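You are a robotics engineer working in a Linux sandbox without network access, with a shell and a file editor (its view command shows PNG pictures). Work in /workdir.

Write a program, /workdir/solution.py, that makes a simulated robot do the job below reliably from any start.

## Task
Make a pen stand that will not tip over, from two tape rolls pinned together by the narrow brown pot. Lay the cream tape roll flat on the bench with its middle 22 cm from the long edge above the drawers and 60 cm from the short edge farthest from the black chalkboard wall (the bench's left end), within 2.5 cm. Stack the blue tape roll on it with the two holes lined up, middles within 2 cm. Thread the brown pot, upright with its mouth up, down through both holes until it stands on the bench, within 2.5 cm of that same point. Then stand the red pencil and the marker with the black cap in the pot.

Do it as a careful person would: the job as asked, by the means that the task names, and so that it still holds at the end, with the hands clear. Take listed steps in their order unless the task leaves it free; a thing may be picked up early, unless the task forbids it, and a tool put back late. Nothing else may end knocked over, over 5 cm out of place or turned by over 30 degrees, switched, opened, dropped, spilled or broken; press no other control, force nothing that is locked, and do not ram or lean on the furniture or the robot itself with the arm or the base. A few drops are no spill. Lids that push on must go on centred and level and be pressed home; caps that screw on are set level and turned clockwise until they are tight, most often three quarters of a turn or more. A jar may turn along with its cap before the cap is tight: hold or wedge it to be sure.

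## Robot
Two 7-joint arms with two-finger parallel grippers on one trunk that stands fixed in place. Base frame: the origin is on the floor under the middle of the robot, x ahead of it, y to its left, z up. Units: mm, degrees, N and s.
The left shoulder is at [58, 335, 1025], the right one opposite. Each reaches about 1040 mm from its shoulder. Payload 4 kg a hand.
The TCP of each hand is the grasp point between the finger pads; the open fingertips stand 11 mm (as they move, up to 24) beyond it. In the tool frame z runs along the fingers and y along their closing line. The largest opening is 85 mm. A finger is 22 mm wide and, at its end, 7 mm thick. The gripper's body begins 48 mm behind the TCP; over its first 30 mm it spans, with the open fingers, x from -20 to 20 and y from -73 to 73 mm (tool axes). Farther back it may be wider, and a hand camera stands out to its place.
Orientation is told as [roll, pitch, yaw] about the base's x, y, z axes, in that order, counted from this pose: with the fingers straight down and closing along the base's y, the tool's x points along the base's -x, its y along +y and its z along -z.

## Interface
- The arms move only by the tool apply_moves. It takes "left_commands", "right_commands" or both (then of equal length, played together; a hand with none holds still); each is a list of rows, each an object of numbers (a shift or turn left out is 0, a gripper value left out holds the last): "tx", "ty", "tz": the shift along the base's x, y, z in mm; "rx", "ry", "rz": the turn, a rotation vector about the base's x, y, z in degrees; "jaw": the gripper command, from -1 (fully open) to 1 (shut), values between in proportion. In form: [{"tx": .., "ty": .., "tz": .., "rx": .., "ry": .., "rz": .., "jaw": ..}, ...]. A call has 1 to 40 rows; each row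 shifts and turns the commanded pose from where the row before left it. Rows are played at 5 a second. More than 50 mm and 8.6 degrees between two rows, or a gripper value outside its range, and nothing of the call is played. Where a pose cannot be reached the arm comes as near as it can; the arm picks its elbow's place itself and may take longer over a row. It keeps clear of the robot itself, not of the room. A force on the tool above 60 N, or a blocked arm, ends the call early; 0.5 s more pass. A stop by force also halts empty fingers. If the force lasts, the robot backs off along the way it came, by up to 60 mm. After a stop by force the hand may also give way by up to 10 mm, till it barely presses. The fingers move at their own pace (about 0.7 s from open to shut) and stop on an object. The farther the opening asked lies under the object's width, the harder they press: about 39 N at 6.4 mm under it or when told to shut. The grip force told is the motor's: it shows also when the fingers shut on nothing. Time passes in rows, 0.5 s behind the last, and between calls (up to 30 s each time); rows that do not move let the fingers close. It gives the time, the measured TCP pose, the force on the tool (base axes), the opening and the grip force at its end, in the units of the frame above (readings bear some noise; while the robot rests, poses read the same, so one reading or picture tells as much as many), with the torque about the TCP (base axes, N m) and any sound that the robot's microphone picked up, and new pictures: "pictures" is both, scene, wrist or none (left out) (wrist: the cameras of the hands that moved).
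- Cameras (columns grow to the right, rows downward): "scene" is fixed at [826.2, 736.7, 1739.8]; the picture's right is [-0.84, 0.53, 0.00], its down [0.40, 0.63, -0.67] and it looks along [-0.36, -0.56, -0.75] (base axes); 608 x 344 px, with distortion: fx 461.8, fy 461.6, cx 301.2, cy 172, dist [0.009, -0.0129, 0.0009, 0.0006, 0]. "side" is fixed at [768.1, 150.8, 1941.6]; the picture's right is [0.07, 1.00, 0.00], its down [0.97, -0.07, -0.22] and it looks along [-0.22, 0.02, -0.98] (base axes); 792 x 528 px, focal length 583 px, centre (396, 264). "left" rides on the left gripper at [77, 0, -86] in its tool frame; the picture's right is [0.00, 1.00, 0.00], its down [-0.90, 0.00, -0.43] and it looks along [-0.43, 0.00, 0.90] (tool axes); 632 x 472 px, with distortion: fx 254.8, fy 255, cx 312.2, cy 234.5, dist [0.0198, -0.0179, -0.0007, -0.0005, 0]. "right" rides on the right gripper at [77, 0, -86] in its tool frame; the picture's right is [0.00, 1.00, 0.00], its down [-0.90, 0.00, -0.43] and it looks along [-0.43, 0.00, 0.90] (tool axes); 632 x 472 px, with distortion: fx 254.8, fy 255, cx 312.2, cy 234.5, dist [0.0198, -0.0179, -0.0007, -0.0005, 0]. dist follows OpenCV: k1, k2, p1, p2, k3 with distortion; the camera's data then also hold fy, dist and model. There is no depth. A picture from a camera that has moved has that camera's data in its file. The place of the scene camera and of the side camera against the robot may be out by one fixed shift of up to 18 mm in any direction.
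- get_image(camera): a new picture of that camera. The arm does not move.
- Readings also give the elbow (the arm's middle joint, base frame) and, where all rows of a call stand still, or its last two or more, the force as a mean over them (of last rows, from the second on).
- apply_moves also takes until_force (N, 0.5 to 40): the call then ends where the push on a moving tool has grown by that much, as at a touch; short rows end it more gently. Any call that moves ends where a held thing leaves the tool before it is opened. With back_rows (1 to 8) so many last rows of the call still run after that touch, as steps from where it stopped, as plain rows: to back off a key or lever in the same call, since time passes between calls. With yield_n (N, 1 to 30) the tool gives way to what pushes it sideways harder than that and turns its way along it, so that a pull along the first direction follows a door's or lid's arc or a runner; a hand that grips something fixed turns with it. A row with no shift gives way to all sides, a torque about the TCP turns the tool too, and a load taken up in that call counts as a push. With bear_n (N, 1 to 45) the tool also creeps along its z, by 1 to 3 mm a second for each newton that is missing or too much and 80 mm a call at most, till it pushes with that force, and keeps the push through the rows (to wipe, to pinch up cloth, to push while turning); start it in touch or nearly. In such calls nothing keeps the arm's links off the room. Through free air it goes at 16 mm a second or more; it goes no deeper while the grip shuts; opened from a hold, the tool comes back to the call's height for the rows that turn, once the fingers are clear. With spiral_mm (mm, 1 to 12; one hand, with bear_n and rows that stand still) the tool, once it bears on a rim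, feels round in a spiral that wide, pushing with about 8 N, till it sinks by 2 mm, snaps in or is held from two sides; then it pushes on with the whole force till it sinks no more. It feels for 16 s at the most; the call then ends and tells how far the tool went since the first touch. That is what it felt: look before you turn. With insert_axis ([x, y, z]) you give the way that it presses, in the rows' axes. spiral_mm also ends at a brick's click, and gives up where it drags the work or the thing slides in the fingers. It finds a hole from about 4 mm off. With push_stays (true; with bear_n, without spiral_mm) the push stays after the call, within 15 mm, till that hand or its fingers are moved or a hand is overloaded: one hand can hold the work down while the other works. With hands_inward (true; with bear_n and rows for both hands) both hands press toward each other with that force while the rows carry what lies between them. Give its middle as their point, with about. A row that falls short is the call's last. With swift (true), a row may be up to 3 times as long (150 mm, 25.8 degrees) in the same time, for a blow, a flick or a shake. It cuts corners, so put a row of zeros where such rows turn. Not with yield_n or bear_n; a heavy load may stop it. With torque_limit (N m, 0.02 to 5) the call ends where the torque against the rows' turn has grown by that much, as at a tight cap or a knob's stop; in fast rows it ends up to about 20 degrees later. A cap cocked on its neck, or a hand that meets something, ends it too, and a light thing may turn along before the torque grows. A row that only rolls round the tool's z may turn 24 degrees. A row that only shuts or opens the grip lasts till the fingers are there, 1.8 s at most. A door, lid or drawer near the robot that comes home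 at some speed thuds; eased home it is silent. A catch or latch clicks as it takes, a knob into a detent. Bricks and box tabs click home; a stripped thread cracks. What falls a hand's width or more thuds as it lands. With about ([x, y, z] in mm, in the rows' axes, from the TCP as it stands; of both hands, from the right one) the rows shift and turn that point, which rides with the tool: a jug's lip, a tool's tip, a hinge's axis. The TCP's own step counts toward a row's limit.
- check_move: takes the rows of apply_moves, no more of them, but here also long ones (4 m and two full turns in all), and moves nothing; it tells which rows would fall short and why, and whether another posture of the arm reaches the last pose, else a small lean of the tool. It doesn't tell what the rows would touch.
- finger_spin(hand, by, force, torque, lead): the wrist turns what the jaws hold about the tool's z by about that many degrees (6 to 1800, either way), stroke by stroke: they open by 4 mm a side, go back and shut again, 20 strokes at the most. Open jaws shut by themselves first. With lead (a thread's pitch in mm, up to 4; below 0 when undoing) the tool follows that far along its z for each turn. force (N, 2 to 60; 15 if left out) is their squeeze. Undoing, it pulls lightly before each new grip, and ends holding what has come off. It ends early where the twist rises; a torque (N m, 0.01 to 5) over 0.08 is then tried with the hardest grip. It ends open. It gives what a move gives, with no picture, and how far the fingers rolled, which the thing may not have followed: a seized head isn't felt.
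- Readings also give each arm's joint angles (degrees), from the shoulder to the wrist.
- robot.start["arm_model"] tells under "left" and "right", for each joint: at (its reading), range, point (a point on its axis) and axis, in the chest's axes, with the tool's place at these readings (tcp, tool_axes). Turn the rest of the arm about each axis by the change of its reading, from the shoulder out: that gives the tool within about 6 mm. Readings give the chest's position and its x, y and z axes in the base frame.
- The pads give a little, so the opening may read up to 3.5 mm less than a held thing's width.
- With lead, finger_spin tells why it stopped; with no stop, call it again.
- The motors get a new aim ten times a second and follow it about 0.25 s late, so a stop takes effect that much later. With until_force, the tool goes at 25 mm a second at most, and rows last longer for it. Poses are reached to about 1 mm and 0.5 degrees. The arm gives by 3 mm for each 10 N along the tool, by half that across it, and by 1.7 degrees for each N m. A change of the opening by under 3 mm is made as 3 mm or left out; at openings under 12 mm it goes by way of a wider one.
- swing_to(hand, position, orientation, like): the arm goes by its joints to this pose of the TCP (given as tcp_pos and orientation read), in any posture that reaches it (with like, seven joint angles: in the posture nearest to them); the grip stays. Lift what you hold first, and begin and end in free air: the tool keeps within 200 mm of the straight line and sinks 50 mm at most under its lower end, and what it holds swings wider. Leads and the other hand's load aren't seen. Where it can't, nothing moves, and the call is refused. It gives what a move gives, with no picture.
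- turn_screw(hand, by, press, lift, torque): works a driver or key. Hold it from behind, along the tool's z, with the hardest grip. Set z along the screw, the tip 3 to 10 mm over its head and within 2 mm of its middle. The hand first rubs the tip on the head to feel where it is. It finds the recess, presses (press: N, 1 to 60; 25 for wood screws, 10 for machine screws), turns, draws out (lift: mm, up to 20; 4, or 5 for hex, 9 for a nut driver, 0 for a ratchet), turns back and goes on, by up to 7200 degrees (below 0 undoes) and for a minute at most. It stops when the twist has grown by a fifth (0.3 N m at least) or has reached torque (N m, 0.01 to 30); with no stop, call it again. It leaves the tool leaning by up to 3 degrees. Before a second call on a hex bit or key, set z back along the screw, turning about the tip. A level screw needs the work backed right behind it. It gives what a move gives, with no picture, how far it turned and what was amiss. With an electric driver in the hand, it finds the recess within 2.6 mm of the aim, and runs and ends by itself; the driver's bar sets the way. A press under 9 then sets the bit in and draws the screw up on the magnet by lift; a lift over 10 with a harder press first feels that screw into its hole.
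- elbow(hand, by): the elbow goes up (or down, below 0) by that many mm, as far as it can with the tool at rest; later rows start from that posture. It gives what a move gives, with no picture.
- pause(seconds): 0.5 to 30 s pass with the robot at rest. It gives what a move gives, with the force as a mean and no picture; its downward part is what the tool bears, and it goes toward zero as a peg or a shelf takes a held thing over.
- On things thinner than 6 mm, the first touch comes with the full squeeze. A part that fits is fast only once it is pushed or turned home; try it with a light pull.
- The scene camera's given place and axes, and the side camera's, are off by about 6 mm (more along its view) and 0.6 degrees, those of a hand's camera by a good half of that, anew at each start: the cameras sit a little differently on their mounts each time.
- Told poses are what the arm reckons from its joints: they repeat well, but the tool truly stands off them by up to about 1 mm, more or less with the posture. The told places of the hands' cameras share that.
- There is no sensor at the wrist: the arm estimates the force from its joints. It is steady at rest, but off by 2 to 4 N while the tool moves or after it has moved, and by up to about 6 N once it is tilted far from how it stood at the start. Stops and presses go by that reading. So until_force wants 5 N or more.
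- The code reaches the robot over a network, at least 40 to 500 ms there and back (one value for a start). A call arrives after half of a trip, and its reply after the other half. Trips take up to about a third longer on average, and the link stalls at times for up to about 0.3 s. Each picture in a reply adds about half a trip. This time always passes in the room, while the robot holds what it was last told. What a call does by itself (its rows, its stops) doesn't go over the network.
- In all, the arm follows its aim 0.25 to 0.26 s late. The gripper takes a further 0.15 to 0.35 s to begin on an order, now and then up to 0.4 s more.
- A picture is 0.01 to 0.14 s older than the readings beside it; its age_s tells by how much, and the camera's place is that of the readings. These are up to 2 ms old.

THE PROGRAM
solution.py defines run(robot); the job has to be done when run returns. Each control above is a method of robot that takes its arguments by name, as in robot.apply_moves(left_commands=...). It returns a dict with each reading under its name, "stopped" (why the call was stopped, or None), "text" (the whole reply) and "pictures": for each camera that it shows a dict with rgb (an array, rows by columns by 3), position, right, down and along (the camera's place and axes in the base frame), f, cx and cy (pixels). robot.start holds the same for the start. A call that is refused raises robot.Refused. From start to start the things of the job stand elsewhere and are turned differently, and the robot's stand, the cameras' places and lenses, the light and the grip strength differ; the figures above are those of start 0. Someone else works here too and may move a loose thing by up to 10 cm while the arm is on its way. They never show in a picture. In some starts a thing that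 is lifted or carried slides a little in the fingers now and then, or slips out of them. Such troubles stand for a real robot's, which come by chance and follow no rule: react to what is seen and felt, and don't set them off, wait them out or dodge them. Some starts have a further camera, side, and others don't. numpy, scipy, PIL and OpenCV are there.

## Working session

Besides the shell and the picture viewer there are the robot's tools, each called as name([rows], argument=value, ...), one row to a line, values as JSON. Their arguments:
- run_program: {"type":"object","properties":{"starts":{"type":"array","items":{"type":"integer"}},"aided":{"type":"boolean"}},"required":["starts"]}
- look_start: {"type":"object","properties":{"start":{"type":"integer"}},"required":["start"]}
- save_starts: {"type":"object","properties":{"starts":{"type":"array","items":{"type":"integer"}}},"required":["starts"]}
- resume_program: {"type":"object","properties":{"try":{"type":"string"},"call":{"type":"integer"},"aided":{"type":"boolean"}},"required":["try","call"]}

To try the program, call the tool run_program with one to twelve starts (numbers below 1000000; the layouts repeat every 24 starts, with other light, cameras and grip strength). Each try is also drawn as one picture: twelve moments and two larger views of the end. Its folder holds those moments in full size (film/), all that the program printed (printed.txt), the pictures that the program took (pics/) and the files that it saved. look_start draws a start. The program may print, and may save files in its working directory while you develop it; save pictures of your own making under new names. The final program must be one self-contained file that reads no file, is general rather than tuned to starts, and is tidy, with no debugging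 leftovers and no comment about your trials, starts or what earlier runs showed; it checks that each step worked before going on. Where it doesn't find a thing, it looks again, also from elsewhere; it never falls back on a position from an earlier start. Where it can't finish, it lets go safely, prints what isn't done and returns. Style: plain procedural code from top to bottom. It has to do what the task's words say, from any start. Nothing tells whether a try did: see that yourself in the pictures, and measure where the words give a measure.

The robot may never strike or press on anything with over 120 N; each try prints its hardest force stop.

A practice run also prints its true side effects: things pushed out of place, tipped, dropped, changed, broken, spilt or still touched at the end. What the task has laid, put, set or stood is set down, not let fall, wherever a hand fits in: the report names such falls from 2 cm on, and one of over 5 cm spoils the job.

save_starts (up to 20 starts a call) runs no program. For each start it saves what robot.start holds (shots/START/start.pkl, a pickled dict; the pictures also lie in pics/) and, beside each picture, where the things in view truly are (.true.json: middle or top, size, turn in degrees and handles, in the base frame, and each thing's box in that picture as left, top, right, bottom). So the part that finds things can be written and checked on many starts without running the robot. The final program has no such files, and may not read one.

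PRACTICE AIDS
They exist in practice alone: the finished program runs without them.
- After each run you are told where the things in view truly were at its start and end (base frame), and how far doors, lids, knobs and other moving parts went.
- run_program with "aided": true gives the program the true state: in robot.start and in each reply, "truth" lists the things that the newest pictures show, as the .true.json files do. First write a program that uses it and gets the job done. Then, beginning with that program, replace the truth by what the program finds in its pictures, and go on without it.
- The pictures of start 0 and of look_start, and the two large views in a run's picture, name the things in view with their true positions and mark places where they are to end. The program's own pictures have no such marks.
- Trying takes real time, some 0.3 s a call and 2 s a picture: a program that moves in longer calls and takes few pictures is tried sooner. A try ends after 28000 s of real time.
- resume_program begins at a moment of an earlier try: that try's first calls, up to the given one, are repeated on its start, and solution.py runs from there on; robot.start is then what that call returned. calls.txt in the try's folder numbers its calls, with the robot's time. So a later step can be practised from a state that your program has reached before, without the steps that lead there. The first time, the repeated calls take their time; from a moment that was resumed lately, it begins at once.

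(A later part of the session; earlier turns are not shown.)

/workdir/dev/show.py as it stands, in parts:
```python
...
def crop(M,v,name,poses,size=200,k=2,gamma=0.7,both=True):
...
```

View /tmp/b.png

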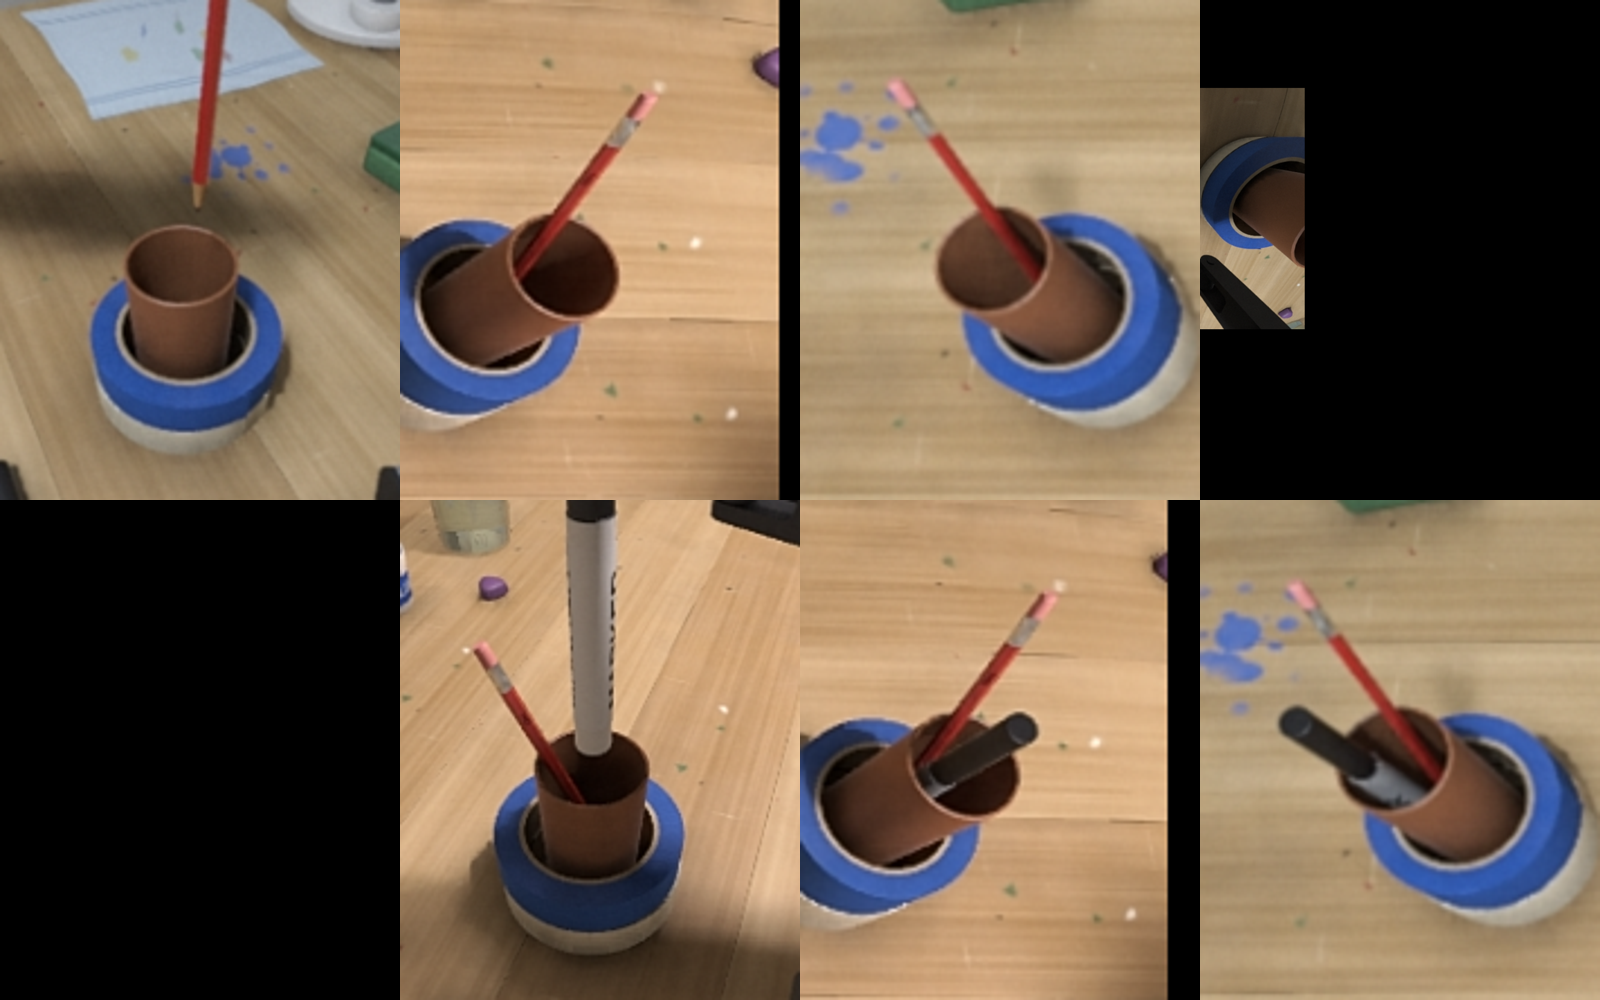

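run_program(starts=[48000,48001,48002,48003,48004,48005,48006,48007,48008,48009,48010,48011])

```text
start 48000: the program ran to its end; ended at 267 s after 136 calls; force stops 0; side effects: none; picture: runs/030_start48000/film.png
truly, at the start (base frame, mm): masking tape middle [779.0, 252.0, 862.0], turned 103.0 degrees; packing bench top [912.0, -270.0, 850.0], turned -90.0 degrees; masking tape middle [689.0, -145.0, 862.0], turned 129.0 degrees; brush pot middle [841.0, -72.0, 900.0], turned -45.0 degrees; pencil middle [548.0, 283.0, 854.0], turned -93.0 degrees; brush pot top [841.0, -72.0, 854.0], turned -45.0 degrees; marker middle [582.0, -36.0, 858.0], turned -90.0 degrees; marker cap middle [583.0, 18.0, 858.0], turned -90.0 degrees; middle bench drawer middle [699.0, -270.0, 730.0], slid to 0.0 (shut 0.0, open 360.0)
truly, at the end (base frame, mm): masking tape middle [712.0, 54.0, 862.0], turned 104.0 degrees; packing bench top [912.0, -270.0, 850.0], turned -90.0 degrees; masking tape middle [714.0, 50.0, 887.0], turned 127.0 degrees; brush pot middle [717.0, 52.0, 900.0], turned -45.0 degrees; pencil middle [737.0, 53.0, 939.0], turned -167.0 degrees; brush pot top [717.0, 52.0, 854.0], turned -45.0 degrees; marker middle [710.0, 56.0, 918.0], turned -31.0 degrees; marker cap middle [710.0, 56.0, 972.0], turned -31.0 degrees
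truly, parts that move: middle bench drawer slides from 0 (shut) to 360 (open) mm: 0 at the start, 0 to 0 on the way, 0 at the end; left bench drawer slides from 0 (shut) to 360 (open) mm: 0 at the start, 0 to 0 on the way, 0 at the end; desk fan speed dial turns from 0 (shut) to 120 (open) degrees: 0 at the start, 0 to 0 on the way, 0 at the end
Setback: the blue roll has moved
The pen stand is built and both pens stand in it.

start 48001: the program ran to its end; ended at 247 s after 127 calls; force stops 0; side effects: none; picture: runs/030_start48001/film.png
truly, at the start (base frame, mm): masking tape middle [540.0, 76.0, 862.0], turned -87.0 degrees; packing bench top [812.0, -320.0, 850.0], turned -90.0 degrees; masking tape middle [676.0, -197.0, 862.0], turned -74.0 degrees; brush pot middle [727.0, -3.0, 900.0], turned -54.0 degrees; pencil middle [427.0, 190.0, 854.0], turned 63.0 degrees; brush pot top [727.0, -3.0, 854.0], turned -54.0 degrees; marker middle [483.0, -86.0, 858.0], turned -90.0 degrees; marker cap middle [483.0, -32.0, 858.0], turned -90.0 degrees; left bench drawer middle [599.0, 227.0, 730.0], slid to 0.0 (shut 0.0, open 360.0)
truly, at the end (base frame, mm): masking tape middle [613.0, 2.0, 862.0], turned -87.0 degrees; packing bench top [812.0, -320.0, 850.0], turned -90.0 degrees; masking tape middle [613.0, -1.0, 887.0], turned -75.0 degrees; brush pot middle [616.0, -3.0, 900.0], turned -54.0 degrees; pencil middle [636.0, -1.0, 938.0], turned 15.0 degrees; brush pot top [616.0, -3.0, 854.0], turned -54.0 degrees; marker middle [614.0, 12.0, 918.0], turned 0.0 degrees; marker cap middle [614.0, 12.0, 972.0], turned 0.0 degrees
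truly, parts that move: left bench drawer slides from 0 (shut) to 360 (open) mm: 0 at the start, 0 to 0 on the way, 0 at the end
The pen stand is built and both pens stand in it.

start 48002: the program ran to its end; ended at 271 s after 126 calls; force stops 0; side effects: none; picture: runs/030_start48002/film.png
truly, at the start (base frame, mm): masking tape middle [679.0, 165.0, 862.0], turned 87.0 degrees; packing bench top [862.0, -270.0, 850.0], turned -90.0 degrees; masking tape middle [630.0, -133.0, 862.0], turned -173.0 degrees; brush pot middle [797.0, 67.0, 900.0], turned 6.0 degrees; pencil middle [577.0, 326.0, 854.0], turned 7.0 degrees; brush pot top [797.0, 67.0, 854.0], turned 6.0 degrees; marker middle [532.0, -36.0, 858.0], turned -90.0 degrees; marker cap middle [533.0, 18.0, 858.0], turned -90.0 degrees
truly, at the end (base frame, mm): masking tape middle [662.0, 52.0, 862.0], turned 88.0 degrees; packing bench top [862.0, -270.0, 850.0], turned -90.0 degrees; masking tape middle [663.0, 53.0, 887.0], turned -172.0 degrees; brush pot middle [665.0, 54.0, 900.0], turned 6.0 degrees; pencil middle [686.0, 54.0, 939.0], turned -1.0 degrees; brush pot top [665.0, 54.0, 854.0], turned 6.0 degrees; marker middle [655.0, 59.0, 918.0], turned 14.0 degrees; marker cap middle [655.0, 59.0, 972.0], turned 14.0 degrees
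truly, parts that move: middle bench drawer slides from 0 (shut) to 360 (open) mm: 0 at the start, 0 to 0 on the way, 0 at the end; left bench drawer slides from 0 (shut) to 360 (open) mm: 0 at the start, 0 to 0 on the way, 0 at the end; desk fan speed dial turns from 0 (shut) to 120 (open) degrees: 0 at the start, 0 to 0 on the way, 0 at the end
The pen stand is built and both pens stand in it.

start 48003: the program ran to its end; ended at 262 s after 135 calls; force stops 0; side effects: none; picture: runs/030_start48003/film.png
truly, at the start (base frame, mm): masking tape middle [692.0, 186.0, 862.0], turned -91.0 degrees; packing bench top [812.0, -320.0, 850.0], turned -90.0 degrees; masking tape middle [571.0, -136.0, 862.0], turned -174.0 degrees; brush pot middle [753.0, 13.0, 900.0], turned -165.0 degrees; pencil middle [409.0, 32.0, 854.0], turned -98.0 degrees; brush pot top [753.0, 13.0, 854.0], turned -165.0 degrees; marker middle [482.0, -86.0, 858.0], turned -90.0 degrees; marker cap middle [482.0, -32.0, 858.0], turned -90.0 degrees; middle bench drawer middle [599.0, -320.0, 730.0], slid to 0.0 (shut 0.0, open 360.0)
truly, at the end (base frame, mm): masking tape middle [610.0, 0.0, 862.0], turned -90.0 degrees; packing bench top [812.0, -320.0, 850.0], turned -90.0 degrees; masking tape middle [611.0, 0.0, 887.0], turned -173.0 degrees; brush pot middle [612.0, 1.0, 900.0], turned -165.0 degrees; pencil middle [632.0, 1.0, 939.0], turned 172.0 degrees; brush pot top [612.0, 1.0, 854.0], turned -165.0 degrees; marker middle [609.0, -6.0, 918.0], turned 30.0 degrees; marker cap middle [609.0, -6.0, 972.0], turned 30.0 degrees
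truly, parts that move: middle bench drawer slides from 0 (shut) to 360 (open) mm: 0 at the start, 0 to 0 on the way, 0 at the end; left bench drawer slides from 0 (shut) to 360 (open) mm: 0 at the start, 0 to 0 on the way, 0 at the end; desk fan speed dial turns from 0 (shut) to 120 (open) degrees: 0 at the start, 0 to 0 on the way, 0 at the end
Setback: the blue roll has moved
The pen stand is built and both pens stand in it.

start 48004: the program ran to its end; ended at 262 s after 126 calls; force stops 0; side effects: none; picture: runs/030_start48004/film.png
truly, at the start (base frame, mm): masking tape middle [779.0, 207.0, 862.0], turned 53.0 degrees; packing bench top [862.0, -270.0, 850.0], turned -90.0 degrees; masking tape middle [647.0, -127.0, 862.0], turned 18.0 degrees; brush pot middle [858.0, -48.0, 900.0], turned -38.0 degrees; pencil middle [496.0, 239.0, 854.0], turned 68.0 degrees; brush pot top [858.0, -48.0, 854.0], turned -38.0 degrees; marker middle [532.0, -36.0, 858.0], turned -90.0 degrees; marker cap middle [533.0, 18.0, 858.0], turned -90.0 degrees; left bench drawer middle [649.0, 277.0, 730.0], slid to 0.0 (shut 0.0, open 360.0); middle bench drawer middle [649.0, -270.0, 730.0], slid to 0.0 (shut 0.0, open 360.0)
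truly, at the end (base frame, mm): masking tape middle [662.0, 53.0, 862.0], turned 49.0 degrees; packing bench top [862.0, -270.0, 850.0], turned -90.0 degrees; masking tape middle [665.0, 52.0, 887.0], turned 19.0 degrees; brush pot middle [663.0, 51.0, 900.0], turned -38.0 degrees; pencil middle [683.0, 49.0, 939.0], turned 3.0 degrees; brush pot top [663.0, 51.0, 854.0], turned -38.0 degrees; marker middle [659.0, 65.0, 918.0], turned 0.0 degrees; marker cap middle [659.0, 65.0, 972.0], turned 0.0 degrees
truly, parts that move: left bench drawer slides from 0 (shut) to 360 (open) mm: 0 at the start, 0 to 0 on the way, 0 at the end; middle bench drawer slides from 0 (shut) to 360 (open) mm: 0 at the start, 0 to 0 on the way, 0 at the end; desk fan speed dial turns from 0 (shut) to 120 (open) degrees: 0 at the start, 0 to 0 on the way, 0 at the end
The pen stand is built and both pens stand in it.

start 48005: the program ran to its end; ended at 242 s after 128 calls; force stops 0; side effects: none; picture: runs/030_start48005/film.png
truly, at the start (base frame, mm): masking tape middle [689.0, 71.0, 862.0], turned -150.0 degrees; packing bench top [912.0, -320.0, 850.0], turned -90.0 degrees; masking tape middle [790.0, -225.0, 862.0], turned -21.0 degrees; brush pot middle [924.0, -79.0, 900.0], turned 172.0 degrees; pencil middle [597.0, 368.0, 854.0], turned 37.0 degrees; brush pot top [924.0, -79.0, 854.0], turned 172.0 degrees; marker middle [582.0, -86.0, 858.0], turned -90.0 degrees; marker cap middle [582.0, -32.0, 858.0], turned -90.0 degrees
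truly, at the end (base frame, mm): masking tape middle [712.0, 0.0, 862.0], turned -149.0 degrees; packing bench top [912.0, -320.0, 850.0], turned -90.0 degrees; masking tape middle [714.0, -2.0, 887.0], turned -21.0 degrees; brush pot middle [715.0, -2.0, 900.0], turned 172.0 degrees; pencil middle [736.0, -5.0, 939.0], turned 5.0 degrees; brush pot top [715.0, -2.0, 854.0], turned 172.0 degrees; marker middle [704.0, 3.0, 918.0], turned 29.0 degrees
truly, parts that move: left bench drawer slides from 0 (shut) to 360 (open) mm: 0 at the start, 0 to 0 on the way, 0 at the end; middle bench drawer slides from 0 (shut) to 360 (open) mm: 0 at the start, 0 to 0 on the way, 0 at the end
The pen stand is built and both pens stand in it.

start 48006: the program ran to its end; ended at 398 s after 230 calls; force stops 0; side effects: none; picture: runs/030_start48006/film.png
truly, at the start (base frame, mm): masking tape middle [794.0, 40.0, 862.0], turned -70.0 degrees; packing bench top [912.0, -370.0, 850.0], turned -90.0 degrees; masking tape middle [705.0, -246.0, 862.0], turned -124.0 degrees; brush pot middle [869.0, -173.0, 900.0], turned 162.0 degrees; pencil middle [582.0, 98.0, 854.0], turned 106.0 degrees; brush pot top [869.0, -173.0, 854.0], turned 162.0 degrees; marker middle [582.0, -136.0, 858.0], turned -90.0 degrees; marker cap middle [582.0, -82.0, 858.0], turned -90.0 degrees; middle bench drawer middle [699.0, -370.0, 730.0], slid to 0.0 (shut 0.0, open 360.0)
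truly, at the end (base frame, mm): masking tape middle [706.0, -43.0, 862.0], turned -67.0 degrees; packing bench top [912.0, -370.0, 850.0], turned -90.0 degrees; masking tape middle [707.0, -45.0, 887.0], turned -133.0 degrees; brush pot middle [708.0, -44.0, 900.0], turned 98.0 degrees; pencil middle [729.0, -43.0, 939.0], turned -177.0 degrees; brush pot top [708.0, -44.0, 854.0], turned 98.0 degrees; marker middle [698.0, -43.0, 918.0], turned 30.0 degrees; marker cap middle [698.0, -43.0, 972.0], turned 30.0 degrees
truly, parts that move: middle bench drawer slides from 0 (shut) to 360 (open) mm: 0 at the start, 0 to 0 on the way, 0 at the end; left bench drawer slides from 0 (shut) to 360 (open) mm: 0 at the start, 0 to 0 on the way, 0 at the end; desk fan speed dial turns from 0 (shut) to 120 (open) degrees: 0 at the start, 0 to 0 on the way, 0 at the end; desk fan vanes turns from 0 (shut) to 180 (open) degrees: 0 at the start, 0 to 0 on the way, 0 at the end
Setback: the blue roll is not where it was
Setback: the brown pot is not between the fingers
Setback: the red pencil is not between the fingers
The pen stand is built and both pens stand in it.

start 48007: the program ran to its end; ended at 253 s after 134 calls; force stops 0; side effects: none; picture: runs/030_start48007/film.png
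truly, at the start (base frame, mm): masking tape middle [627.0, 212.0, 862.0], turned 79.0 degrees; packing bench top [862.0, -320.0, 850.0], turned -90.0 degrees; masking tape middle [747.0, -166.0, 862.0], turned 153.0 degrees; brush pot middle [779.0, 47.0, 900.0], turned -10.0 degrees; pencil middle [477.0, 66.0, 854.0], turned 108.0 degrees; brush pot top [779.0, 47.0, 854.0], turned -10.0 degrees; marker middle [532.0, -86.0, 858.0], turned -90.0 degrees; marker cap middle [532.0, -32.0, 858.0], turned -90.0 degrees; left bench drawer middle [649.0, 227.0, 730.0], slid to 0.0 (shut 0.0, open 360.0)
truly, at the end (base frame, mm): masking tape middle [663.0, 0.0, 862.0], turned 81.0 degrees; packing bench top [862.0, -320.0, 850.0], turned -90.0 degrees; masking tape middle [665.0, 0.0, 887.0], turned 153.0 degrees; brush pot middle [665.0, 0.0, 900.0], turned -15.0 degrees; pencil middle [686.0, 1.0, 939.0], turned -179.0 degrees; brush pot top [665.0, 0.0, 854.0], turned -15.0 degrees; marker middle [655.0, 4.0, 918.0], turned 30.0 degrees; marker cap middle [655.0, 4.0, 972.0], turned 30.0 degrees
truly, parts that move: left bench drawer slides from 0 (shut) to 360 (open) mm: 0 at the start, 0 to 0 on the way, 0 at the end; desk fan speed dial turns from 0 (shut) to 120 (open) degrees: 0 at the start, 0 to 0 on the way, 0 at the end; middle bench drawer slides from 0 (shut) to 360 (open) mm: 0 at the start, 0 to 0 on the way, 0 at the end
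Setback: the brown pot has moved
The pen stand is built and both pens stand in it.

start 48008: the program ran to its end; ended at 266 s after 137 calls; force stops 0; side effects: none; picture: runs/030_start48008/film.png
truly, at the start (base frame, mm): masking tape middle [633.0, 41.0, 862.0], turned -115.0 degrees; packing bench top [862.0, -320.0, 850.0], turned -90.0 degrees; masking tape middle [669.0, -222.0, 862.0], turned 150.0 degrees; brush pot middle [830.0, -8.0, 900.0], turned -36.0 degrees; pencil middle [633.0, 262.0, 854.0], turned -123.0 degrees; brush pot top [830.0, -8.0, 854.0], turned -36.0 degrees; marker middle [532.0, -86.0, 858.0], turned -90.0 degrees; marker cap middle [532.0, -32.0, 858.0], turned -90.0 degrees
truly, at the end (base frame, mm): masking tape middle [662.0, 2.0, 862.0], turned -116.0 degrees; packing bench top [862.0, -320.0, 850.0], turned -90.0 degrees; masking tape middle [664.0, 1.0, 887.0], turned 152.0 degrees; brush pot middle [664.0, 1.0, 900.0], turned -37.0 degrees; pencil middle [681.0, -9.0, 938.0], turned -22.0 degrees; brush pot top [664.0, 1.0, 854.0], turned -37.0 degrees; marker middle [667.0, 15.0, 918.0], turned 0.0 degrees; marker cap middle [667.0, 15.0, 972.0], turned 0.0 degrees
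truly, parts that move: left bench drawer slides from 0 (shut) to 360 (open) mm: 0 at the start, 0 to 0 on the way, 0 at the end; middle bench drawer slides from 0 (shut) to 360 (open) mm: 0 at the start, 0 to 0 on the way, 0 at the end
The pen stand is built and both pens stand in it.

start 48009: the program ran to its end; ended at 249 s after 127 calls; force stops 0; side effects: none; picture: runs/030_start48009/film.png
truly, at the start (base frame, mm): masking tape middle [587.0, 195.0, 862.0], turned -105.0 degrees; packing bench top [812.0, -320.0, 850.0], turned -90.0 degrees; masking tape middle [615.0, -185.0, 862.0], turned -45.0 degrees; brush pot middle [753.0, 28.0, 900.0], turned 120.0 degrees; pencil middle [402.0, 206.0, 854.0], turned -93.0 degrees; brush pot top [753.0, 28.0, 854.0], turned 120.0 degrees; marker middle [482.0, -86.0, 858.0], turned -90.0 degrees; marker cap middle [482.0, -32.0, 858.0], turned -90.0 degrees; left bench drawer middle [599.0, 227.0, 730.0], slid to 0.0 (shut 0.0, open 360.0)
truly, at the end (base frame, mm): masking tape middle [614.0, 1.0, 862.0], turned -106.0 degrees; packing bench top [812.0, -320.0, 850.0], turned -90.0 degrees; masking tape middle [615.0, 1.0, 887.0], turned -47.0 degrees; brush pot middle [617.0, 2.0, 900.0], turned 119.0 degrees; pencil middle [638.0, 5.0, 939.0], turned -164.0 degrees; brush pot top [617.0, 2.0, 854.0], turned 119.0 degrees; marker middle [613.0, 16.0, 918.0], turned 31.0 degrees; marker cap middle [613.0, 16.0, 972.0], turned 31.0 degrees
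truly, parts that move: left bench drawer slides from 0 (shut) to 360 (open) mm: 0 at the start, 0 to 0 on the way, 0 at the end; middle bench drawer slides from 0 (shut) to 360 (open) mm: 0 at the start, 0 to 0 on the way, 0 at the end; desk fan speed dial turns from 0 (shut) to 120 (open) degrees: 0 at the start, 0 to 0 on the way, 0 at the end
The pen stand is built and both pens stand in it.

start 48010: the program ran to its end; ended at 246 s after 130 calls; force stops 0; side effects: none; picture: runs/030_start48010/film.png
truly, at the start (base frame, mm): masking tape middle [667.0, 22.0, 862.0], turned 9.0 degrees; packing bench top [862.0, -370.0, 850.0], turned -90.0 degrees; masking tape middle [640.0, -212.0, 862.0], turned -147.0 degrees; brush pot middle [840.0, -175.0, 900.0], turned 59.0 degrees; pencil middle [573.0, 154.0, 854.0], turned 179.0 degrees; brush pot top [840.0, -175.0, 854.0], turned 59.0 degrees; marker middle [532.0, -136.0, 858.0], turned -90.0 degrees; marker cap middle [532.0, -82.0, 858.0], turned -90.0 degrees; left bench drawer middle [649.0, 177.0, 730.0], slid to 0.0 (shut 0.0, open 360.0)
truly, at the end (base frame, mm): masking tape middle [665.0, -52.0, 862.0], turned 8.0 degrees; packing bench top [862.0, -370.0, 850.0], turned -90.0 degrees; masking tape middle [667.0, -53.0, 887.0], turned -148.0 degrees; brush pot middle [667.0, -55.0, 900.0], turned 57.0 degrees; pencil middle [688.0, -54.0, 939.0], turned -157.0 degrees; brush pot top [667.0, -55.0, 854.0], turned 57.0 degrees; marker middle [662.0, -47.0, 918.0], turned 15.0 degrees; marker cap middle [662.0, -47.0, 972.0], turned 15.0 degrees
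truly, parts that move: left bench drawer slides from 0 (shut) to 360 (open) mm: 0 at the start, 0 to 0 on the way, 0 at the end; middle bench drawer slides from 0 (shut) to 360 (open) mm: 0 at the start, 0 to 0 on the way, 0 at the end
The pen stand is built and both pens stand in it.

start 48011: the program ran to its end; ended at 299 s after 150 calls; force stops 0; side effects: none; picture: runs/030_start48011/film.png
truly, at the start (base frame, mm): masking tape middle [831.0, 238.0, 862.0], turned -49.0 degrees; packing bench top [912.0, -270.0, 850.0], turned -90.0 degrees; masking tape middle [839.0, -136.0, 862.0], turned -169.0 degrees; brush pot middle [897.0, 93.0, 900.0], turned 80.0 degrees; pencil middle [556.0, 254.0, 854.0], turned 33.0 degrees; brush pot top [897.0, 93.0, 854.0], turned 80.0 degrees; marker middle [582.0, -36.0, 858.0], turned -90.0 degrees; marker cap middle [583.0, 18.0, 858.0], turned -90.0 degrees
truly, at the end (base frame, mm): masking tape middle [713.0, 54.0, 862.0], turned -47.0 degrees; packing bench top [912.0, -270.0, 850.0], turned -90.0 degrees; masking tape middle [715.0, 54.0, 887.0], turned -170.0 degrees; brush pot middle [712.0, 53.0, 900.0], turned 80.0 degrees; pencil middle [733.0, 50.0, 939.0], turned -12.0 degrees; brush pot top [712.0, 53.0, 854.0], turned 80.0 degrees; marker middle [701.0, 50.0, 918.0], turned -17.0 degrees; marker cap middle [701.0, 50.0, 972.0], turned -17.0 degrees
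truly, parts that move: left bench drawer slides from 0 (shut) to 360 (open) mm: 0 at the start, 0 to 0 on the way, 0 at the end; desk fan speed dial turns from 0 (shut) to 120 (open) degrees: 0 at the start, 0 to 0 on the way, 0 at the end; desk fan vanes turns from 0 (shut) to 180 (open) degrees: 0 at the start, 0 to 0 on the way, 0 at the end; middle bench drawer slides from 0 (shut) to 360 (open) mm: 0 at the start, 0 to 0 on the way, 0 at the end
Setback: the cream roll has moved
Setback: the marker is not between the fingers
The pen stand is built and both pens stand in it.
```

run_program(starts=[48012,48013,48014,48015,48016,48017,48018,48019,48020,48021,48022,48023])

```text
start 48012: the program ran to its end; ended at 300 s after 134 calls; force stops 0; side effects: none; picture: runs/031_start48012/film.png
truly, at the start (base frame, mm): masking tape middle [677.0, 13.0, 862.0], turned -158.0 degrees; packing bench top [862.0, -370.0, 850.0], turned -90.0 degrees; masking tape middle [767.0, -213.0, 862.0], turned -176.0 degrees; brush pot middle [847.0, -46.0, 900.0], turned 167.0 degrees; pencil middle [500.0, 85.0, 854.0], turned 13.0 degrees; brush pot top [847.0, -46.0, 854.0], turned 167.0 degrees; marker middle [532.0, -136.0, 858.0], turned -90.0 degrees; marker cap middle [532.0, -82.0, 858.0], turned -90.0 degrees; middle bench drawer middle [649.0, -370.0, 730.0], slid to 0.0 (shut 0.0, open 360.0); left bench drawer middle [649.0, 177.0, 730.0], slid to 0.0 (shut 0.0, open 360.0)
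truly, at the end (base frame, mm): masking tape middle [660.0, -49.0, 862.0], turned -158.0 degrees; packing bench top [862.0, -370.0, 850.0], turned -90.0 degrees; masking tape middle [662.0, -49.0, 887.0], turned -175.0 degrees; brush pot middle [662.0, -50.0, 900.0], turned 166.0 degrees; pencil middle [682.0, -50.0, 939.0], turned -17.0 degrees; brush pot top [662.0, -50.0, 854.0], turned 166.0 degrees; marker middle [657.0, -53.0, 918.0], turned 31.0 degrees; marker cap middle [657.0, -53.0, 972.0], turned 31.0 degrees
truly, parts that move: middle bench drawer slides from 0 (shut) to 360 (open) mm: 0 at the start, 0 to 0 on the way, 0 at the end; left bench drawer slides from 0 (shut) to 360 (open) mm: 0 at the start, 0 to 0 on the way, 0 at the end; desk fan speed dial turns from 0 (shut) to 120 (open) degrees: 0 at the start, 0 to 0 on the way, 0 at the end
The pen stand is built and both pens stand in it.

start 48013: the program ran to its end; ended at 305 s after 143 calls; force stops 0; side effects: none; picture: runs/031_start48013/film.png
truly, at the start (base frame, mm): masking tape middle [738.0, 72.0, 862.0], turned 116.0 degrees; packing bench top [862.0, -320.0, 850.0], turned -90.0 degrees; masking tape middle [694.0, -182.0, 862.0], turned -92.0 degrees; brush pot middle [868.0, -112.0, 900.0], turned -15.0 degrees; pencil middle [474.0, 278.0, 854.0], turned -94.0 degrees; brush pot top [868.0, -112.0, 854.0], turned -15.0 degrees; marker middle [532.0, -86.0, 858.0], turned -90.0 degrees; marker cap middle [532.0, -32.0, 858.0], turned -90.0 degrees
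truly, at the end (base frame, mm): masking tape middle [663.0, 3.0, 862.0], turned 115.0 degrees; packing bench top [862.0, -320.0, 850.0], turned -90.0 degrees; masking tape middle [664.0, 2.0, 887.0], turned -92.0 degrees; brush pot middle [663.0, 2.0, 900.0], turned -15.0 degrees; pencil middle [683.0, 6.0, 939.0], turned -161.0 degrees; brush pot top [663.0, 2.0, 854.0], turned -15.0 degrees; marker middle [660.0, 15.0, 918.0], turned -19.0 degrees; marker cap middle [660.0, 15.0, 972.0], turned -19.0 degrees
truly, parts that move: left bench drawer slides from 0 (shut) to 360 (open) mm: 0 at the start, 0 to 0 on the way, 0 at the end; desk fan speed dial turns from 0 (shut) to 120 (open) degrees: 0 at the start, 0 to 0 on the way, 0 at the end; desk fan vanes turns from 0 (shut) to 180 (open) degrees: 0 at the start, 0 to 0 on the way, 0 at the end; middle bench drawer slides from 0 (shut) to 360 (open) mm: 0 at the start, 0 to 0 on the way, 0 at the end
Setback: the marker is not between the fingers
The pen stand is built and both pens stand in it.

start 48014: the program ran to its end; ended at 253 s after 128 calls; force stops 0; side effects: none; picture: runs/031_start48014/film.png
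truly, at the start (base frame, mm): masking tape middle [766.0, 29.0, 862.0], turned 35.0 degrees; packing bench top [912.0, -370.0, 850.0], turned -90.0 degrees; masking tape middle [837.0, -264.0, 862.0], turned 11.0 degrees; brush pot middle [911.0, -133.0, 900.0], turned -87.0 degrees; pencil middle [539.0, 270.0, 854.0], turned -75.0 degrees; brush pot top [911.0, -133.0, 854.0], turned -87.0 degrees; marker middle [582.0, -136.0, 858.0], turned -90.0 degrees; marker cap middle [582.0, -82.0, 858.0], turned -90.0 degrees
truly, at the end (base frame, mm): masking tape middle [711.0, -47.0, 862.0], turned 34.0 degrees; packing bench top [912.0, -370.0, 850.0], turned -90.0 degrees; masking tape middle [713.0, -50.0, 887.0], turned 10.0 degrees; brush pot middle [713.0, -51.0, 900.0], turned -87.0 degrees; pencil middle [734.0, -49.0, 939.0], turned -168.0 degrees; brush pot top [713.0, -51.0, 854.0], turned -87.0 degrees; marker middle [700.0, -48.0, 918.0], turned 29.0 degrees; marker cap middle [700.0, -48.0, 972.0], turned 29.0 degrees
truly, parts that move: left bench drawer slides from 0 (shut) to 360 (open) mm: 0 at the start, 0 to 0 on the way, 0 at the end; desk fan speed dial turns from 0 (shut) to 120 (open) degrees: 0 at the start, 0 to 0 on the way, 0 at the end; middle bench drawer slides from 0 (shut) to 360 (open) mm: 0 at the start, 0 to 0 on the way, 0 at the end
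The pen stand is built and both pens stand in it.

start 48015: the program ran to its end; ended at 285 s after 125 calls; force stops 0; side effects: none; picture: runs/031_start48015/film.png
truly, at the start (base frame, mm): masking tape middle [727.0, 166.0, 862.0], turned -86.0 degrees; packing bench top [862.0, -320.0, 850.0], turned -90.0 degrees; masking tape middle [709.0, -161.0, 862.0], turned -167.0 degrees; brush pot middle [843.0, -23.0, 900.0], turned -63.0 degrees; pencil middle [512.0, 162.0, 854.0], turned -135.0 degrees; brush pot top [843.0, -23.0, 854.0], turned -63.0 degrees; marker middle [532.0, -86.0, 858.0], turned -90.0 degrees; marker cap middle [532.0, -32.0, 858.0], turned -90.0 degrees; left bench drawer middle [649.0, 227.0, 730.0], slid to 0.0 (shut 0.0, open 360.0)
truly, at the end (base frame, mm): masking tape middle [664.0, 2.0, 862.0], turned -86.0 degrees; packing bench top [862.0, -320.0, 850.0], turned -90.0 degrees; masking tape middle [666.0, 3.0, 887.0], turned -169.0 degrees; brush pot middle [664.0, 2.0, 900.0], turned -63.0 degrees; pencil middle [685.0, 3.0, 939.0], turned -180.0 degrees; brush pot top [664.0, 2.0, 854.0], turned -63.0 degrees; marker middle [654.0, -2.0, 918.0], turned 31.0 degrees; marker cap middle [654.0, -2.0, 972.0], turned 31.0 degrees
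truly, parts that move: left bench drawer slides from 0 (shut) to 360 (open) mm: 0 at the start, 0 to 0 on the way, 0 at the end; desk fan speed dial turns from 0 (shut) to 120 (open) degrees: 0 at the start, 0 to 0 on the way, 0 at the end; desk fan vanes turns from 0 (shut) to 180 (open) degrees: 0 at the start, 0 to 0 on the way, 0 at the end; middle bench drawer slides from 0 (shut) to 360 (open) mm: 0 at the start, 0 to 0 on the way, 0 at the end
The pen stand is built and both pens stand in it.

start 48016: the program ran to its end; ended at 296 s after 128 calls; force stops 0; side effects: none; picture: runs/031_start48016/film.png
truly, at the start (base frame, mm): masking tape middle [722.0, 207.0, 862.0], turned 3.0 degrees; packing bench top [912.0, -320.0, 850.0], turned -90.0 degrees; masking tape middle [711.0, -138.0, 862.0], turned -106.0 degrees; brush pot middle [841.0, -37.0, 900.0], turned -46.0 degrees; pencil middle [588.0, 196.0, 854.0], turned 97.0 degrees; brush pot top [841.0, -37.0, 854.0], turned -46.0 degrees; marker middle [582.0, -86.0, 858.0], turned -90.0 degrees; marker cap middle [582.0, -32.0, 858.0], turned -90.0 degrees
truly, at the end (base frame, mm): masking tape middle [712.0, 3.0, 862.0], turned 3.0 degrees; packing bench top [912.0, -320.0, 850.0], turned -90.0 degrees; masking tape middle [713.0, -1.0, 887.0], turned -106.0 degrees; brush pot middle [712.0, 0.0, 900.0], turned -47.0 degrees; pencil middle [732.0, -2.0, 939.0], turned -5.0 degrees; brush pot top [712.0, 0.0, 854.0], turned -47.0 degrees; marker middle [701.0, 5.0, 918.0], turned 15.0 degrees; marker cap middle [701.0, 5.0, 972.0], turned 15.0 degrees
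truly, parts that move: left bench drawer slides from 0 (shut) to 360 (open) mm: 0 at the start, 0 to 0 on the way, 0 at the end; desk fan speed dial turns from 0 (shut) to 120 (open) degrees: 0 at the start, 0 to 0 on the way, 0 at the end; middle bench drawer slides from 0 (shut) to 360 (open) mm: 0 at the start, 0 to 0 on the way, 0 at the end
The pen stand is built and both pens stand in it.

start 48017: the program ran to its end; ended at 266 s after 125 calls; force stops 0; side effects: none; picture: runs/031_start48017/film.png
truly, at the start (base frame, mm): masking tape middle [704.0, 71.0, 862.0], turned 75.0 degrees; packing bench top [862.0, -320.0, 850.0], turned -90.0 degrees; masking tape middle [666.0, -215.0, 862.0], turned -76.0 degrees; brush pot middle [790.0, -122.0, 900.0], turned 61.0 degrees; pencil middle [504.0, 191.0, 854.0], turned -87.0 degrees; brush pot top [790.0, -122.0, 854.0], turned 61.0 degrees; marker middle [532.0, -86.0, 858.0], turned -90.0 degrees; marker cap middle [532.0, -32.0, 858.0], turned -90.0 degrees; left bench drawer middle [649.0, 227.0, 730.0], slid to 0.0 (shut 0.0, open 360.0)
truly, at the end (base frame, mm): masking tape middle [660.0, 0.0, 862.0], turned 73.0 degrees; packing bench top [862.0, -320.0, 850.0], turned -90.0 degrees; masking tape middle [661.0, -1.0, 887.0], turned -75.0 degrees; brush pot middle [662.0, -3.0, 900.0], turned 61.0 degrees; pencil middle [683.0, -1.0, 939.0], turned -174.0 degrees; brush pot top [662.0, -3.0, 854.0], turned 61.0 degrees; marker middle [653.0, -12.0, 918.0], turned 29.0 degrees; marker cap middle [653.0, -12.0, 972.0], turned 29.0 degrees
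truly, parts that move: left bench drawer slides from 0 (shut) to 360 (open) mm: 0 at the start, 0 to 0 on the way, 0 at the end; desk fan speed dial turns from 0 (shut) to 120 (open) degrees: 0 at the start, 0 to 0 on the way, 0 at the end; middle bench drawer slides from 0 (shut) to 360 (open) mm: 0 at the start, 0 to 0 on the way, 0 at the end
The pen stand is built and both pens stand in it.

start 48018: the program ran to its end; ended at 295 s after 130 calls; force stops 0; side effects: none; picture: runs/031_start48018/film.png
truly, at the start (base frame, mm): masking tape middle [721.0, 121.0, 862.0], turned -5.0 degrees; packing bench top [912.0, -320.0, 850.0], turned -90.0 degrees; masking tape middle [679.0, -146.0, 862.0], turned 84.0 degrees; brush pot middle [839.0, -119.0, 900.0], turned 75.0 degrees; pencil middle [530.0, 252.0, 854.0], turned -115.0 degrees; brush pot top [839.0, -119.0, 854.0], turned 75.0 degrees; marker middle [582.0, -86.0, 858.0], turned -90.0 degrees; marker cap middle [582.0, -32.0, 858.0], turned -90.0 degrees
truly, at the end (base frame, mm): masking tape middle [710.0, 2.0, 862.0], turned -4.0 degrees; packing bench top [912.0, -320.0, 850.0], turned -90.0 degrees; masking tape middle [719.0, 1.0, 887.0], turned 86.0 degrees; brush pot middle [713.0, 0.0, 900.0], turned 75.0 degrees; pencil middle [728.0, -3.0, 933.0], turned 160.0 degrees; brush pot top [713.0, 0.0, 854.0], turned 75.0 degrees; marker middle [704.0, -8.0, 918.0], turned 21.0 degrees; marker cap middle [704.0, -8.0, 972.0], turned 21.0 degrees
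truly, parts that move: left bench drawer slides from 0 (shut) to 360 (open) mm: 0 at the start, 0 to 0 on the way, 0 at the end; desk fan speed dial turns from 0 (shut) to 120 (open) degrees: 0 at the start, 0 to 0 on the way, 0 at the end; middle bench drawer slides from 0 (shut) to 360 (open) mm: 0 at the start, 0 to 0 on the way, 0 at the end
The pen stand is built and both pens stand in it.

start 48019: the program ran to its end; ended at 275 s after 128 calls; force stops 0; side effects: none; picture: runs/031_start48019/film.png
truly, at the start (base frame, mm): masking tape middle [811.0, 255.0, 862.0], turned 175.0 degrees; packing bench top [912.0, -270.0, 850.0], turned -90.0 degrees; masking tape middle [823.0, -166.0, 862.0], turned 106.0 degrees; brush pot middle [932.0, -13.0, 900.0], turned -84.0 degrees; pencil middle [506.0, -39.0, 854.0], turned -99.0 degrees; brush pot top [932.0, -13.0, 854.0], turned -84.0 degrees; marker middle [582.0, -36.0, 858.0], turned -90.0 degrees; marker cap middle [583.0, 18.0, 858.0], turned -90.0 degrees
truly, at the end (base frame, mm): masking tape middle [709.0, 52.0, 862.0], turned 173.0 degrees; packing bench top [912.0, -270.0, 850.0], turned -90.0 degrees; masking tape middle [711.0, 52.0, 887.0], turned 106.0 degrees; brush pot middle [712.0, 52.0, 900.0], turned -84.0 degrees; pencil middle [732.0, 50.0, 939.0], turned -12.0 degrees; brush pot top [712.0, 52.0, 854.0], turned -84.0 degrees; marker middle [703.0, 58.0, 918.0], turned -30.0 degrees; marker cap middle [703.0, 58.0, 972.0], turned -30.0 degrees
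truly, parts that move: left bench drawer slides from 0 (shut) to 360 (open) mm: 0 at the start, 0 to 0 on the way, 0 at the end; desk fan speed dial turns from 0 (shut) to 120 (open) degrees: 0 at the start, 0 to 0 on the way, 0 at the end; desk fan vanes turns from 0 (shut) to 180 (open) degrees: 0 at the start, 0 to 0 on the way, 0 at the end; middle bench drawer slides from 0 (shut) to 360 (open) mm: 0 at the start, 0 to 0 on the way, 0 at the end; spray bottle trigger turns from 0 (shut) to 20 (open) degrees: -0 at the start, -0 to -0 on the way, -0 at the end
The pen stand is built and both pens stand in it.

start 48020: the program ran to its end; ended at 320 s after 143 calls; force stops 0; side effects: none; picture: runs/031_start48020/film.png
truly, at the start (base frame, mm): masking tape middle [618.0, 173.0, 862.0], turned 69.0 degrees; packing bench top [812.0, -270.0, 850.0], turned -90.0 degrees; masking tape middle [636.0, -103.0, 862.0], turned 1.0 degrees; brush pot middle [737.0, 16.0, 900.0], turned -169.0 degrees; pencil middle [523.0, 402.0, 854.0], turned 153.0 degrees; brush pot top [737.0, 16.0, 854.0], turned -169.0 degrees; marker middle [483.0, -36.0, 858.0], turned -90.0 degrees; marker cap middle [483.0, 18.0, 858.0], turned -90.0 degrees
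truly, at the end (base frame, mm): masking tape middle [612.0, 52.0, 862.0], turned 70.0 degrees; packing bench top [812.0, -270.0, 850.0], turned -90.0 degrees; masking tape middle [611.0, 51.0, 887.0], turned -1.0 degrees; brush pot middle [610.0, 52.0, 900.0], turned -168.0 degrees; pencil middle [631.0, 51.0, 939.0], turned 0.0 degrees; brush pot top [610.0, 52.0, 854.0], turned -168.0 degrees; marker middle [600.0, 62.0, 918.0], turned 16.0 degrees; marker cap middle [600.0, 62.0, 972.0], turned 16.0 degrees
truly, parts that move: desk fan speed dial turns from 0 (shut) to 120 (open) degrees: 0 at the start, 0 to 0 on the way, 0 at the end; left bench drawer slides from 0 (shut) to 360 (open) mm: 0 at the start, 0 to 0 on the way, 0 at the end
Setback: the red pencil is not between the fingers
The pen stand is built and both pens stand in it.

start 48021: the program ran to its end; ended at 291 s after 137 calls; force stops 0; side effects: none; picture: runs/031_start48021/film.png
truly, at the start (base frame, mm): masking tape middle [640.0, 100.0, 862.0], turned -76.0 degrees; packing bench top [812.0, -270.0, 850.0], turned -90.0 degrees; masking tape middle [583.0, -127.0, 862.0], turned -95.0 degrees; brush pot middle [822.0, -60.0, 900.0], turned 141.0 degrees; pencil middle [420.0, 164.0, 854.0], turned -86.0 degrees; brush pot top [822.0, -60.0, 854.0], turned 141.0 degrees; marker middle [482.0, -36.0, 858.0], turned -90.0 degrees; marker cap middle [483.0, 18.0, 858.0], turned -90.0 degrees; left bench drawer middle [599.0, 277.0, 730.0], slid to 0.0 (shut 0.0, open 360.0)
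truly, at the end (base frame, mm): masking tape middle [615.0, 52.0, 862.0], turned -76.0 degrees; packing bench top [812.0, -270.0, 850.0], turned -90.0 degrees; masking tape middle [615.0, 51.0, 887.0], turned -95.0 degrees; brush pot middle [615.0, 51.0, 900.0], turned 141.0 degrees; pencil middle [636.0, 47.0, 939.0], turned 159.0 degrees; brush pot top [615.0, 51.0, 854.0], turned 141.0 degrees; marker middle [606.0, 42.0, 918.0], turned 15.0 degrees; marker cap middle [606.0, 42.0, 972.0], turned 15.0 degrees
truly, parts that move: left bench drawer slides from 0 (shut) to 360 (open) mm: 0 at the start, 0 to 0 on the way, 0 at the end; desk fan speed dial turns from 0 (shut) to 120 (open) degrees: 0 at the start, 0 to 0 on the way, 0 at the end
Setback: the red pencil has moved
The pen stand is built and both pens stand in it.

start 48022: the program ran to its end; ended at 297 s after 154 calls; force stops 0; side effects: none; picture: runs/031_start48022/film.png
truly, at the start (base frame, mm): masking tape middle [717.0, 100.0, 862.0], turned -147.0 degrees; packing bench top [912.0, -270.0, 850.0], turned -90.0 degrees; masking tape middle [724.0, -139.0, 862.0], turned -58.0 degrees; brush pot middle [874.0, -48.0, 900.0], turned 158.0 degrees; pencil middle [567.0, 150.0, 854.0], turned 111.0 degrees; brush pot top [874.0, -48.0, 854.0], turned 158.0 degrees; marker middle [582.0, -36.0, 858.0], turned -90.0 degrees; marker cap middle [583.0, 18.0, 858.0], turned -90.0 degrees
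truly, at the end (base frame, mm): masking tape middle [710.0, 53.0, 862.0], turned -151.0 degrees; packing bench top [912.0, -270.0, 850.0], turned -90.0 degrees; masking tape middle [709.0, 51.0, 887.0], turned -59.0 degrees; brush pot middle [711.0, 53.0, 900.0], turned 158.0 degrees; pencil middle [732.0, 54.0, 939.0], turned 5.0 degrees; brush pot top [711.0, 53.0, 854.0], turned 158.0 degrees; marker middle [700.0, 52.0, 918.0], turned -16.0 degrees; marker cap middle [700.0, 52.0, 972.0], turned -16.0 degrees
truly, parts that move: middle bench drawer slides from 0 (shut) to 360 (open) mm: 0 at the start, 0 to 0 on the way, 0 at the end; left bench drawer slides from 0 (shut) to 360 (open) mm: 0 at the start, 0 to 0 on the way, 0 at the end
Setback: the cream roll is not between the fingers
Setback: the red pencil has moved
The pen stand is built and both pens stand in it.

start 48023: the program ran to its end; ended at 266 s after 127 calls; force stops 0; side effects: none; picture: runs/031_start48023/film.png
truly, at the start (base frame, mm): masking tape middle [764.0, 200.0, 862.0], turned -97.0 degrees; packing bench top [912.0, -320.0, 850.0], turned -90.0 degrees; masking tape middle [728.0, -195.0, 862.0], turned -32.0 degrees; brush pot middle [869.0, -40.0, 900.0], turned -130.0 degrees; pencil middle [590.0, 192.0, 854.0], turned -103.0 degrees; brush pot top [869.0, -40.0, 854.0], turned -130.0 degrees; marker middle [583.0, -86.0, 858.0], turned -90.0 degrees; marker cap middle [583.0, -32.0, 858.0], turned -90.0 degrees
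truly, at the end (base frame, mm): masking tape middle [710.0, 5.0, 862.0], turned -97.0 degrees; packing bench top [912.0, -320.0, 850.0], turned -90.0 degrees; masking tape middle [712.0, 5.0, 887.0], turned -32.0 degrees; brush pot middle [712.0, 6.0, 900.0], turned -131.0 degrees; pencil middle [732.0, 4.0, 939.0], turned -180.0 degrees; brush pot top [712.0, 6.0, 854.0], turned -131.0 degrees; marker middle [710.0, 19.0, 918.0], turned 0.0 degrees; marker cap middle [710.0, 19.0, 972.0], turned 0.0 degrees
truly, parts that move: left bench drawer slides from 0 (shut) to 360 (open) mm: 0 at the start, 0 to 0 on the way, 0 at the end; desk fan speed dial turns from 0 (shut) to 120 (open) degrees: 0 at the start, 0 to 0 on the way, 0 at the end; desk fan vanes turns from 0 (shut) to 180 (open) degrees: 0 at the start, 0 to 0 on the way, 0 at the end; middle bench drawer slides from 0 (shut) to 360 (open) mm: 0 at the start, 0 to 0 on the way, 0 at the end
The pen stand is built and both pens stand in it.
```

```bash
cd /workdir && md5sum solution.py dev/main.py && md5sum runs/02[89]_*/solution.py runs/03[01]_*/solution.py | cut -c1-32 | uniq -c
echo "--- setbacks"; cat runs/02[89]_*/printed.txt runs/03[01]_*/printed.txt | sort | uniq -c
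echo "--- tries with slips"; grep -l "between the fingers" runs/02[89]_*/printed.txt runs/03[01]_*/printed.txt | wc -l
echo "--- tries with moved"; grep -lE "has moved|not where it was" runs/02[89]_*/printed.txt runs/03[01]_*/printed.txt | wc -l
echo "--- file checks"; grep -nE "open\(|pickle|truth|np\.load|imread" solution.py; awk 'length>120' solution.py | wc -l; wc -l solution.py
python3 - <<'E'
from PIL import Image
import glob,json,numpy as np
o=Image.new("RGB",(1500,600))
for k,s in enumerate(range(48014,48024)):
    fn=sorted(glob.glob(f"runs/031_start{s}/pics/*_left.png"))[-1]
    im=np.asarray(Image.open(fn).convert("RGB")).astype(int)
    m=(im[...,2]>im[...,0]+50)&(im[...,2]>im[...,1]+30)
    from scipy import ndimage
    l,n=ndimage.label(ndimage.binary_dilation(m,iterations=3)); big=np.argmax(np.bincount(l.ravel())[1:])+1
    y,x=ndimage.center_of_mass(l==big)
    o.paste(Image.open(fn).crop((int(x-70),int(y-95),int(x+100),int(y+75))).resize((300,300),Image.BICUBIC),((k%5)*300,(k//5)*300))
o.save("/tmp/last10.png")
E
```

```text
fdba9da5879e9fe38183fbd325093a2a  solution.py
fdba9da5879e9fe38183fbd325093a2a  dev/main.py
     48 fdba9da5879e9fe38183fbd325093a2a
--- setbacks
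      3 Setback: the blue roll has moved
      2 Setback: the blue roll is not where it was
      1 Setback: the brown pot does not come to rest where it should
      1 Setback: the brown pot has moved
      2 Setback: the brown pot is not between the fingers
      4 Setback: the cream roll has moved
      2 Setback: the cream roll is not between the fingers
      2 Setback: the marker is not between the fingers
      4 Setback: the red pencil has moved
      3 Setback: the red pencil is not between the fingers
     48 The pen stand is built and both pens stand in it.
--- tries with slips
8
--- tries with moved
14
--- file checks
0
1136 solution.py
```

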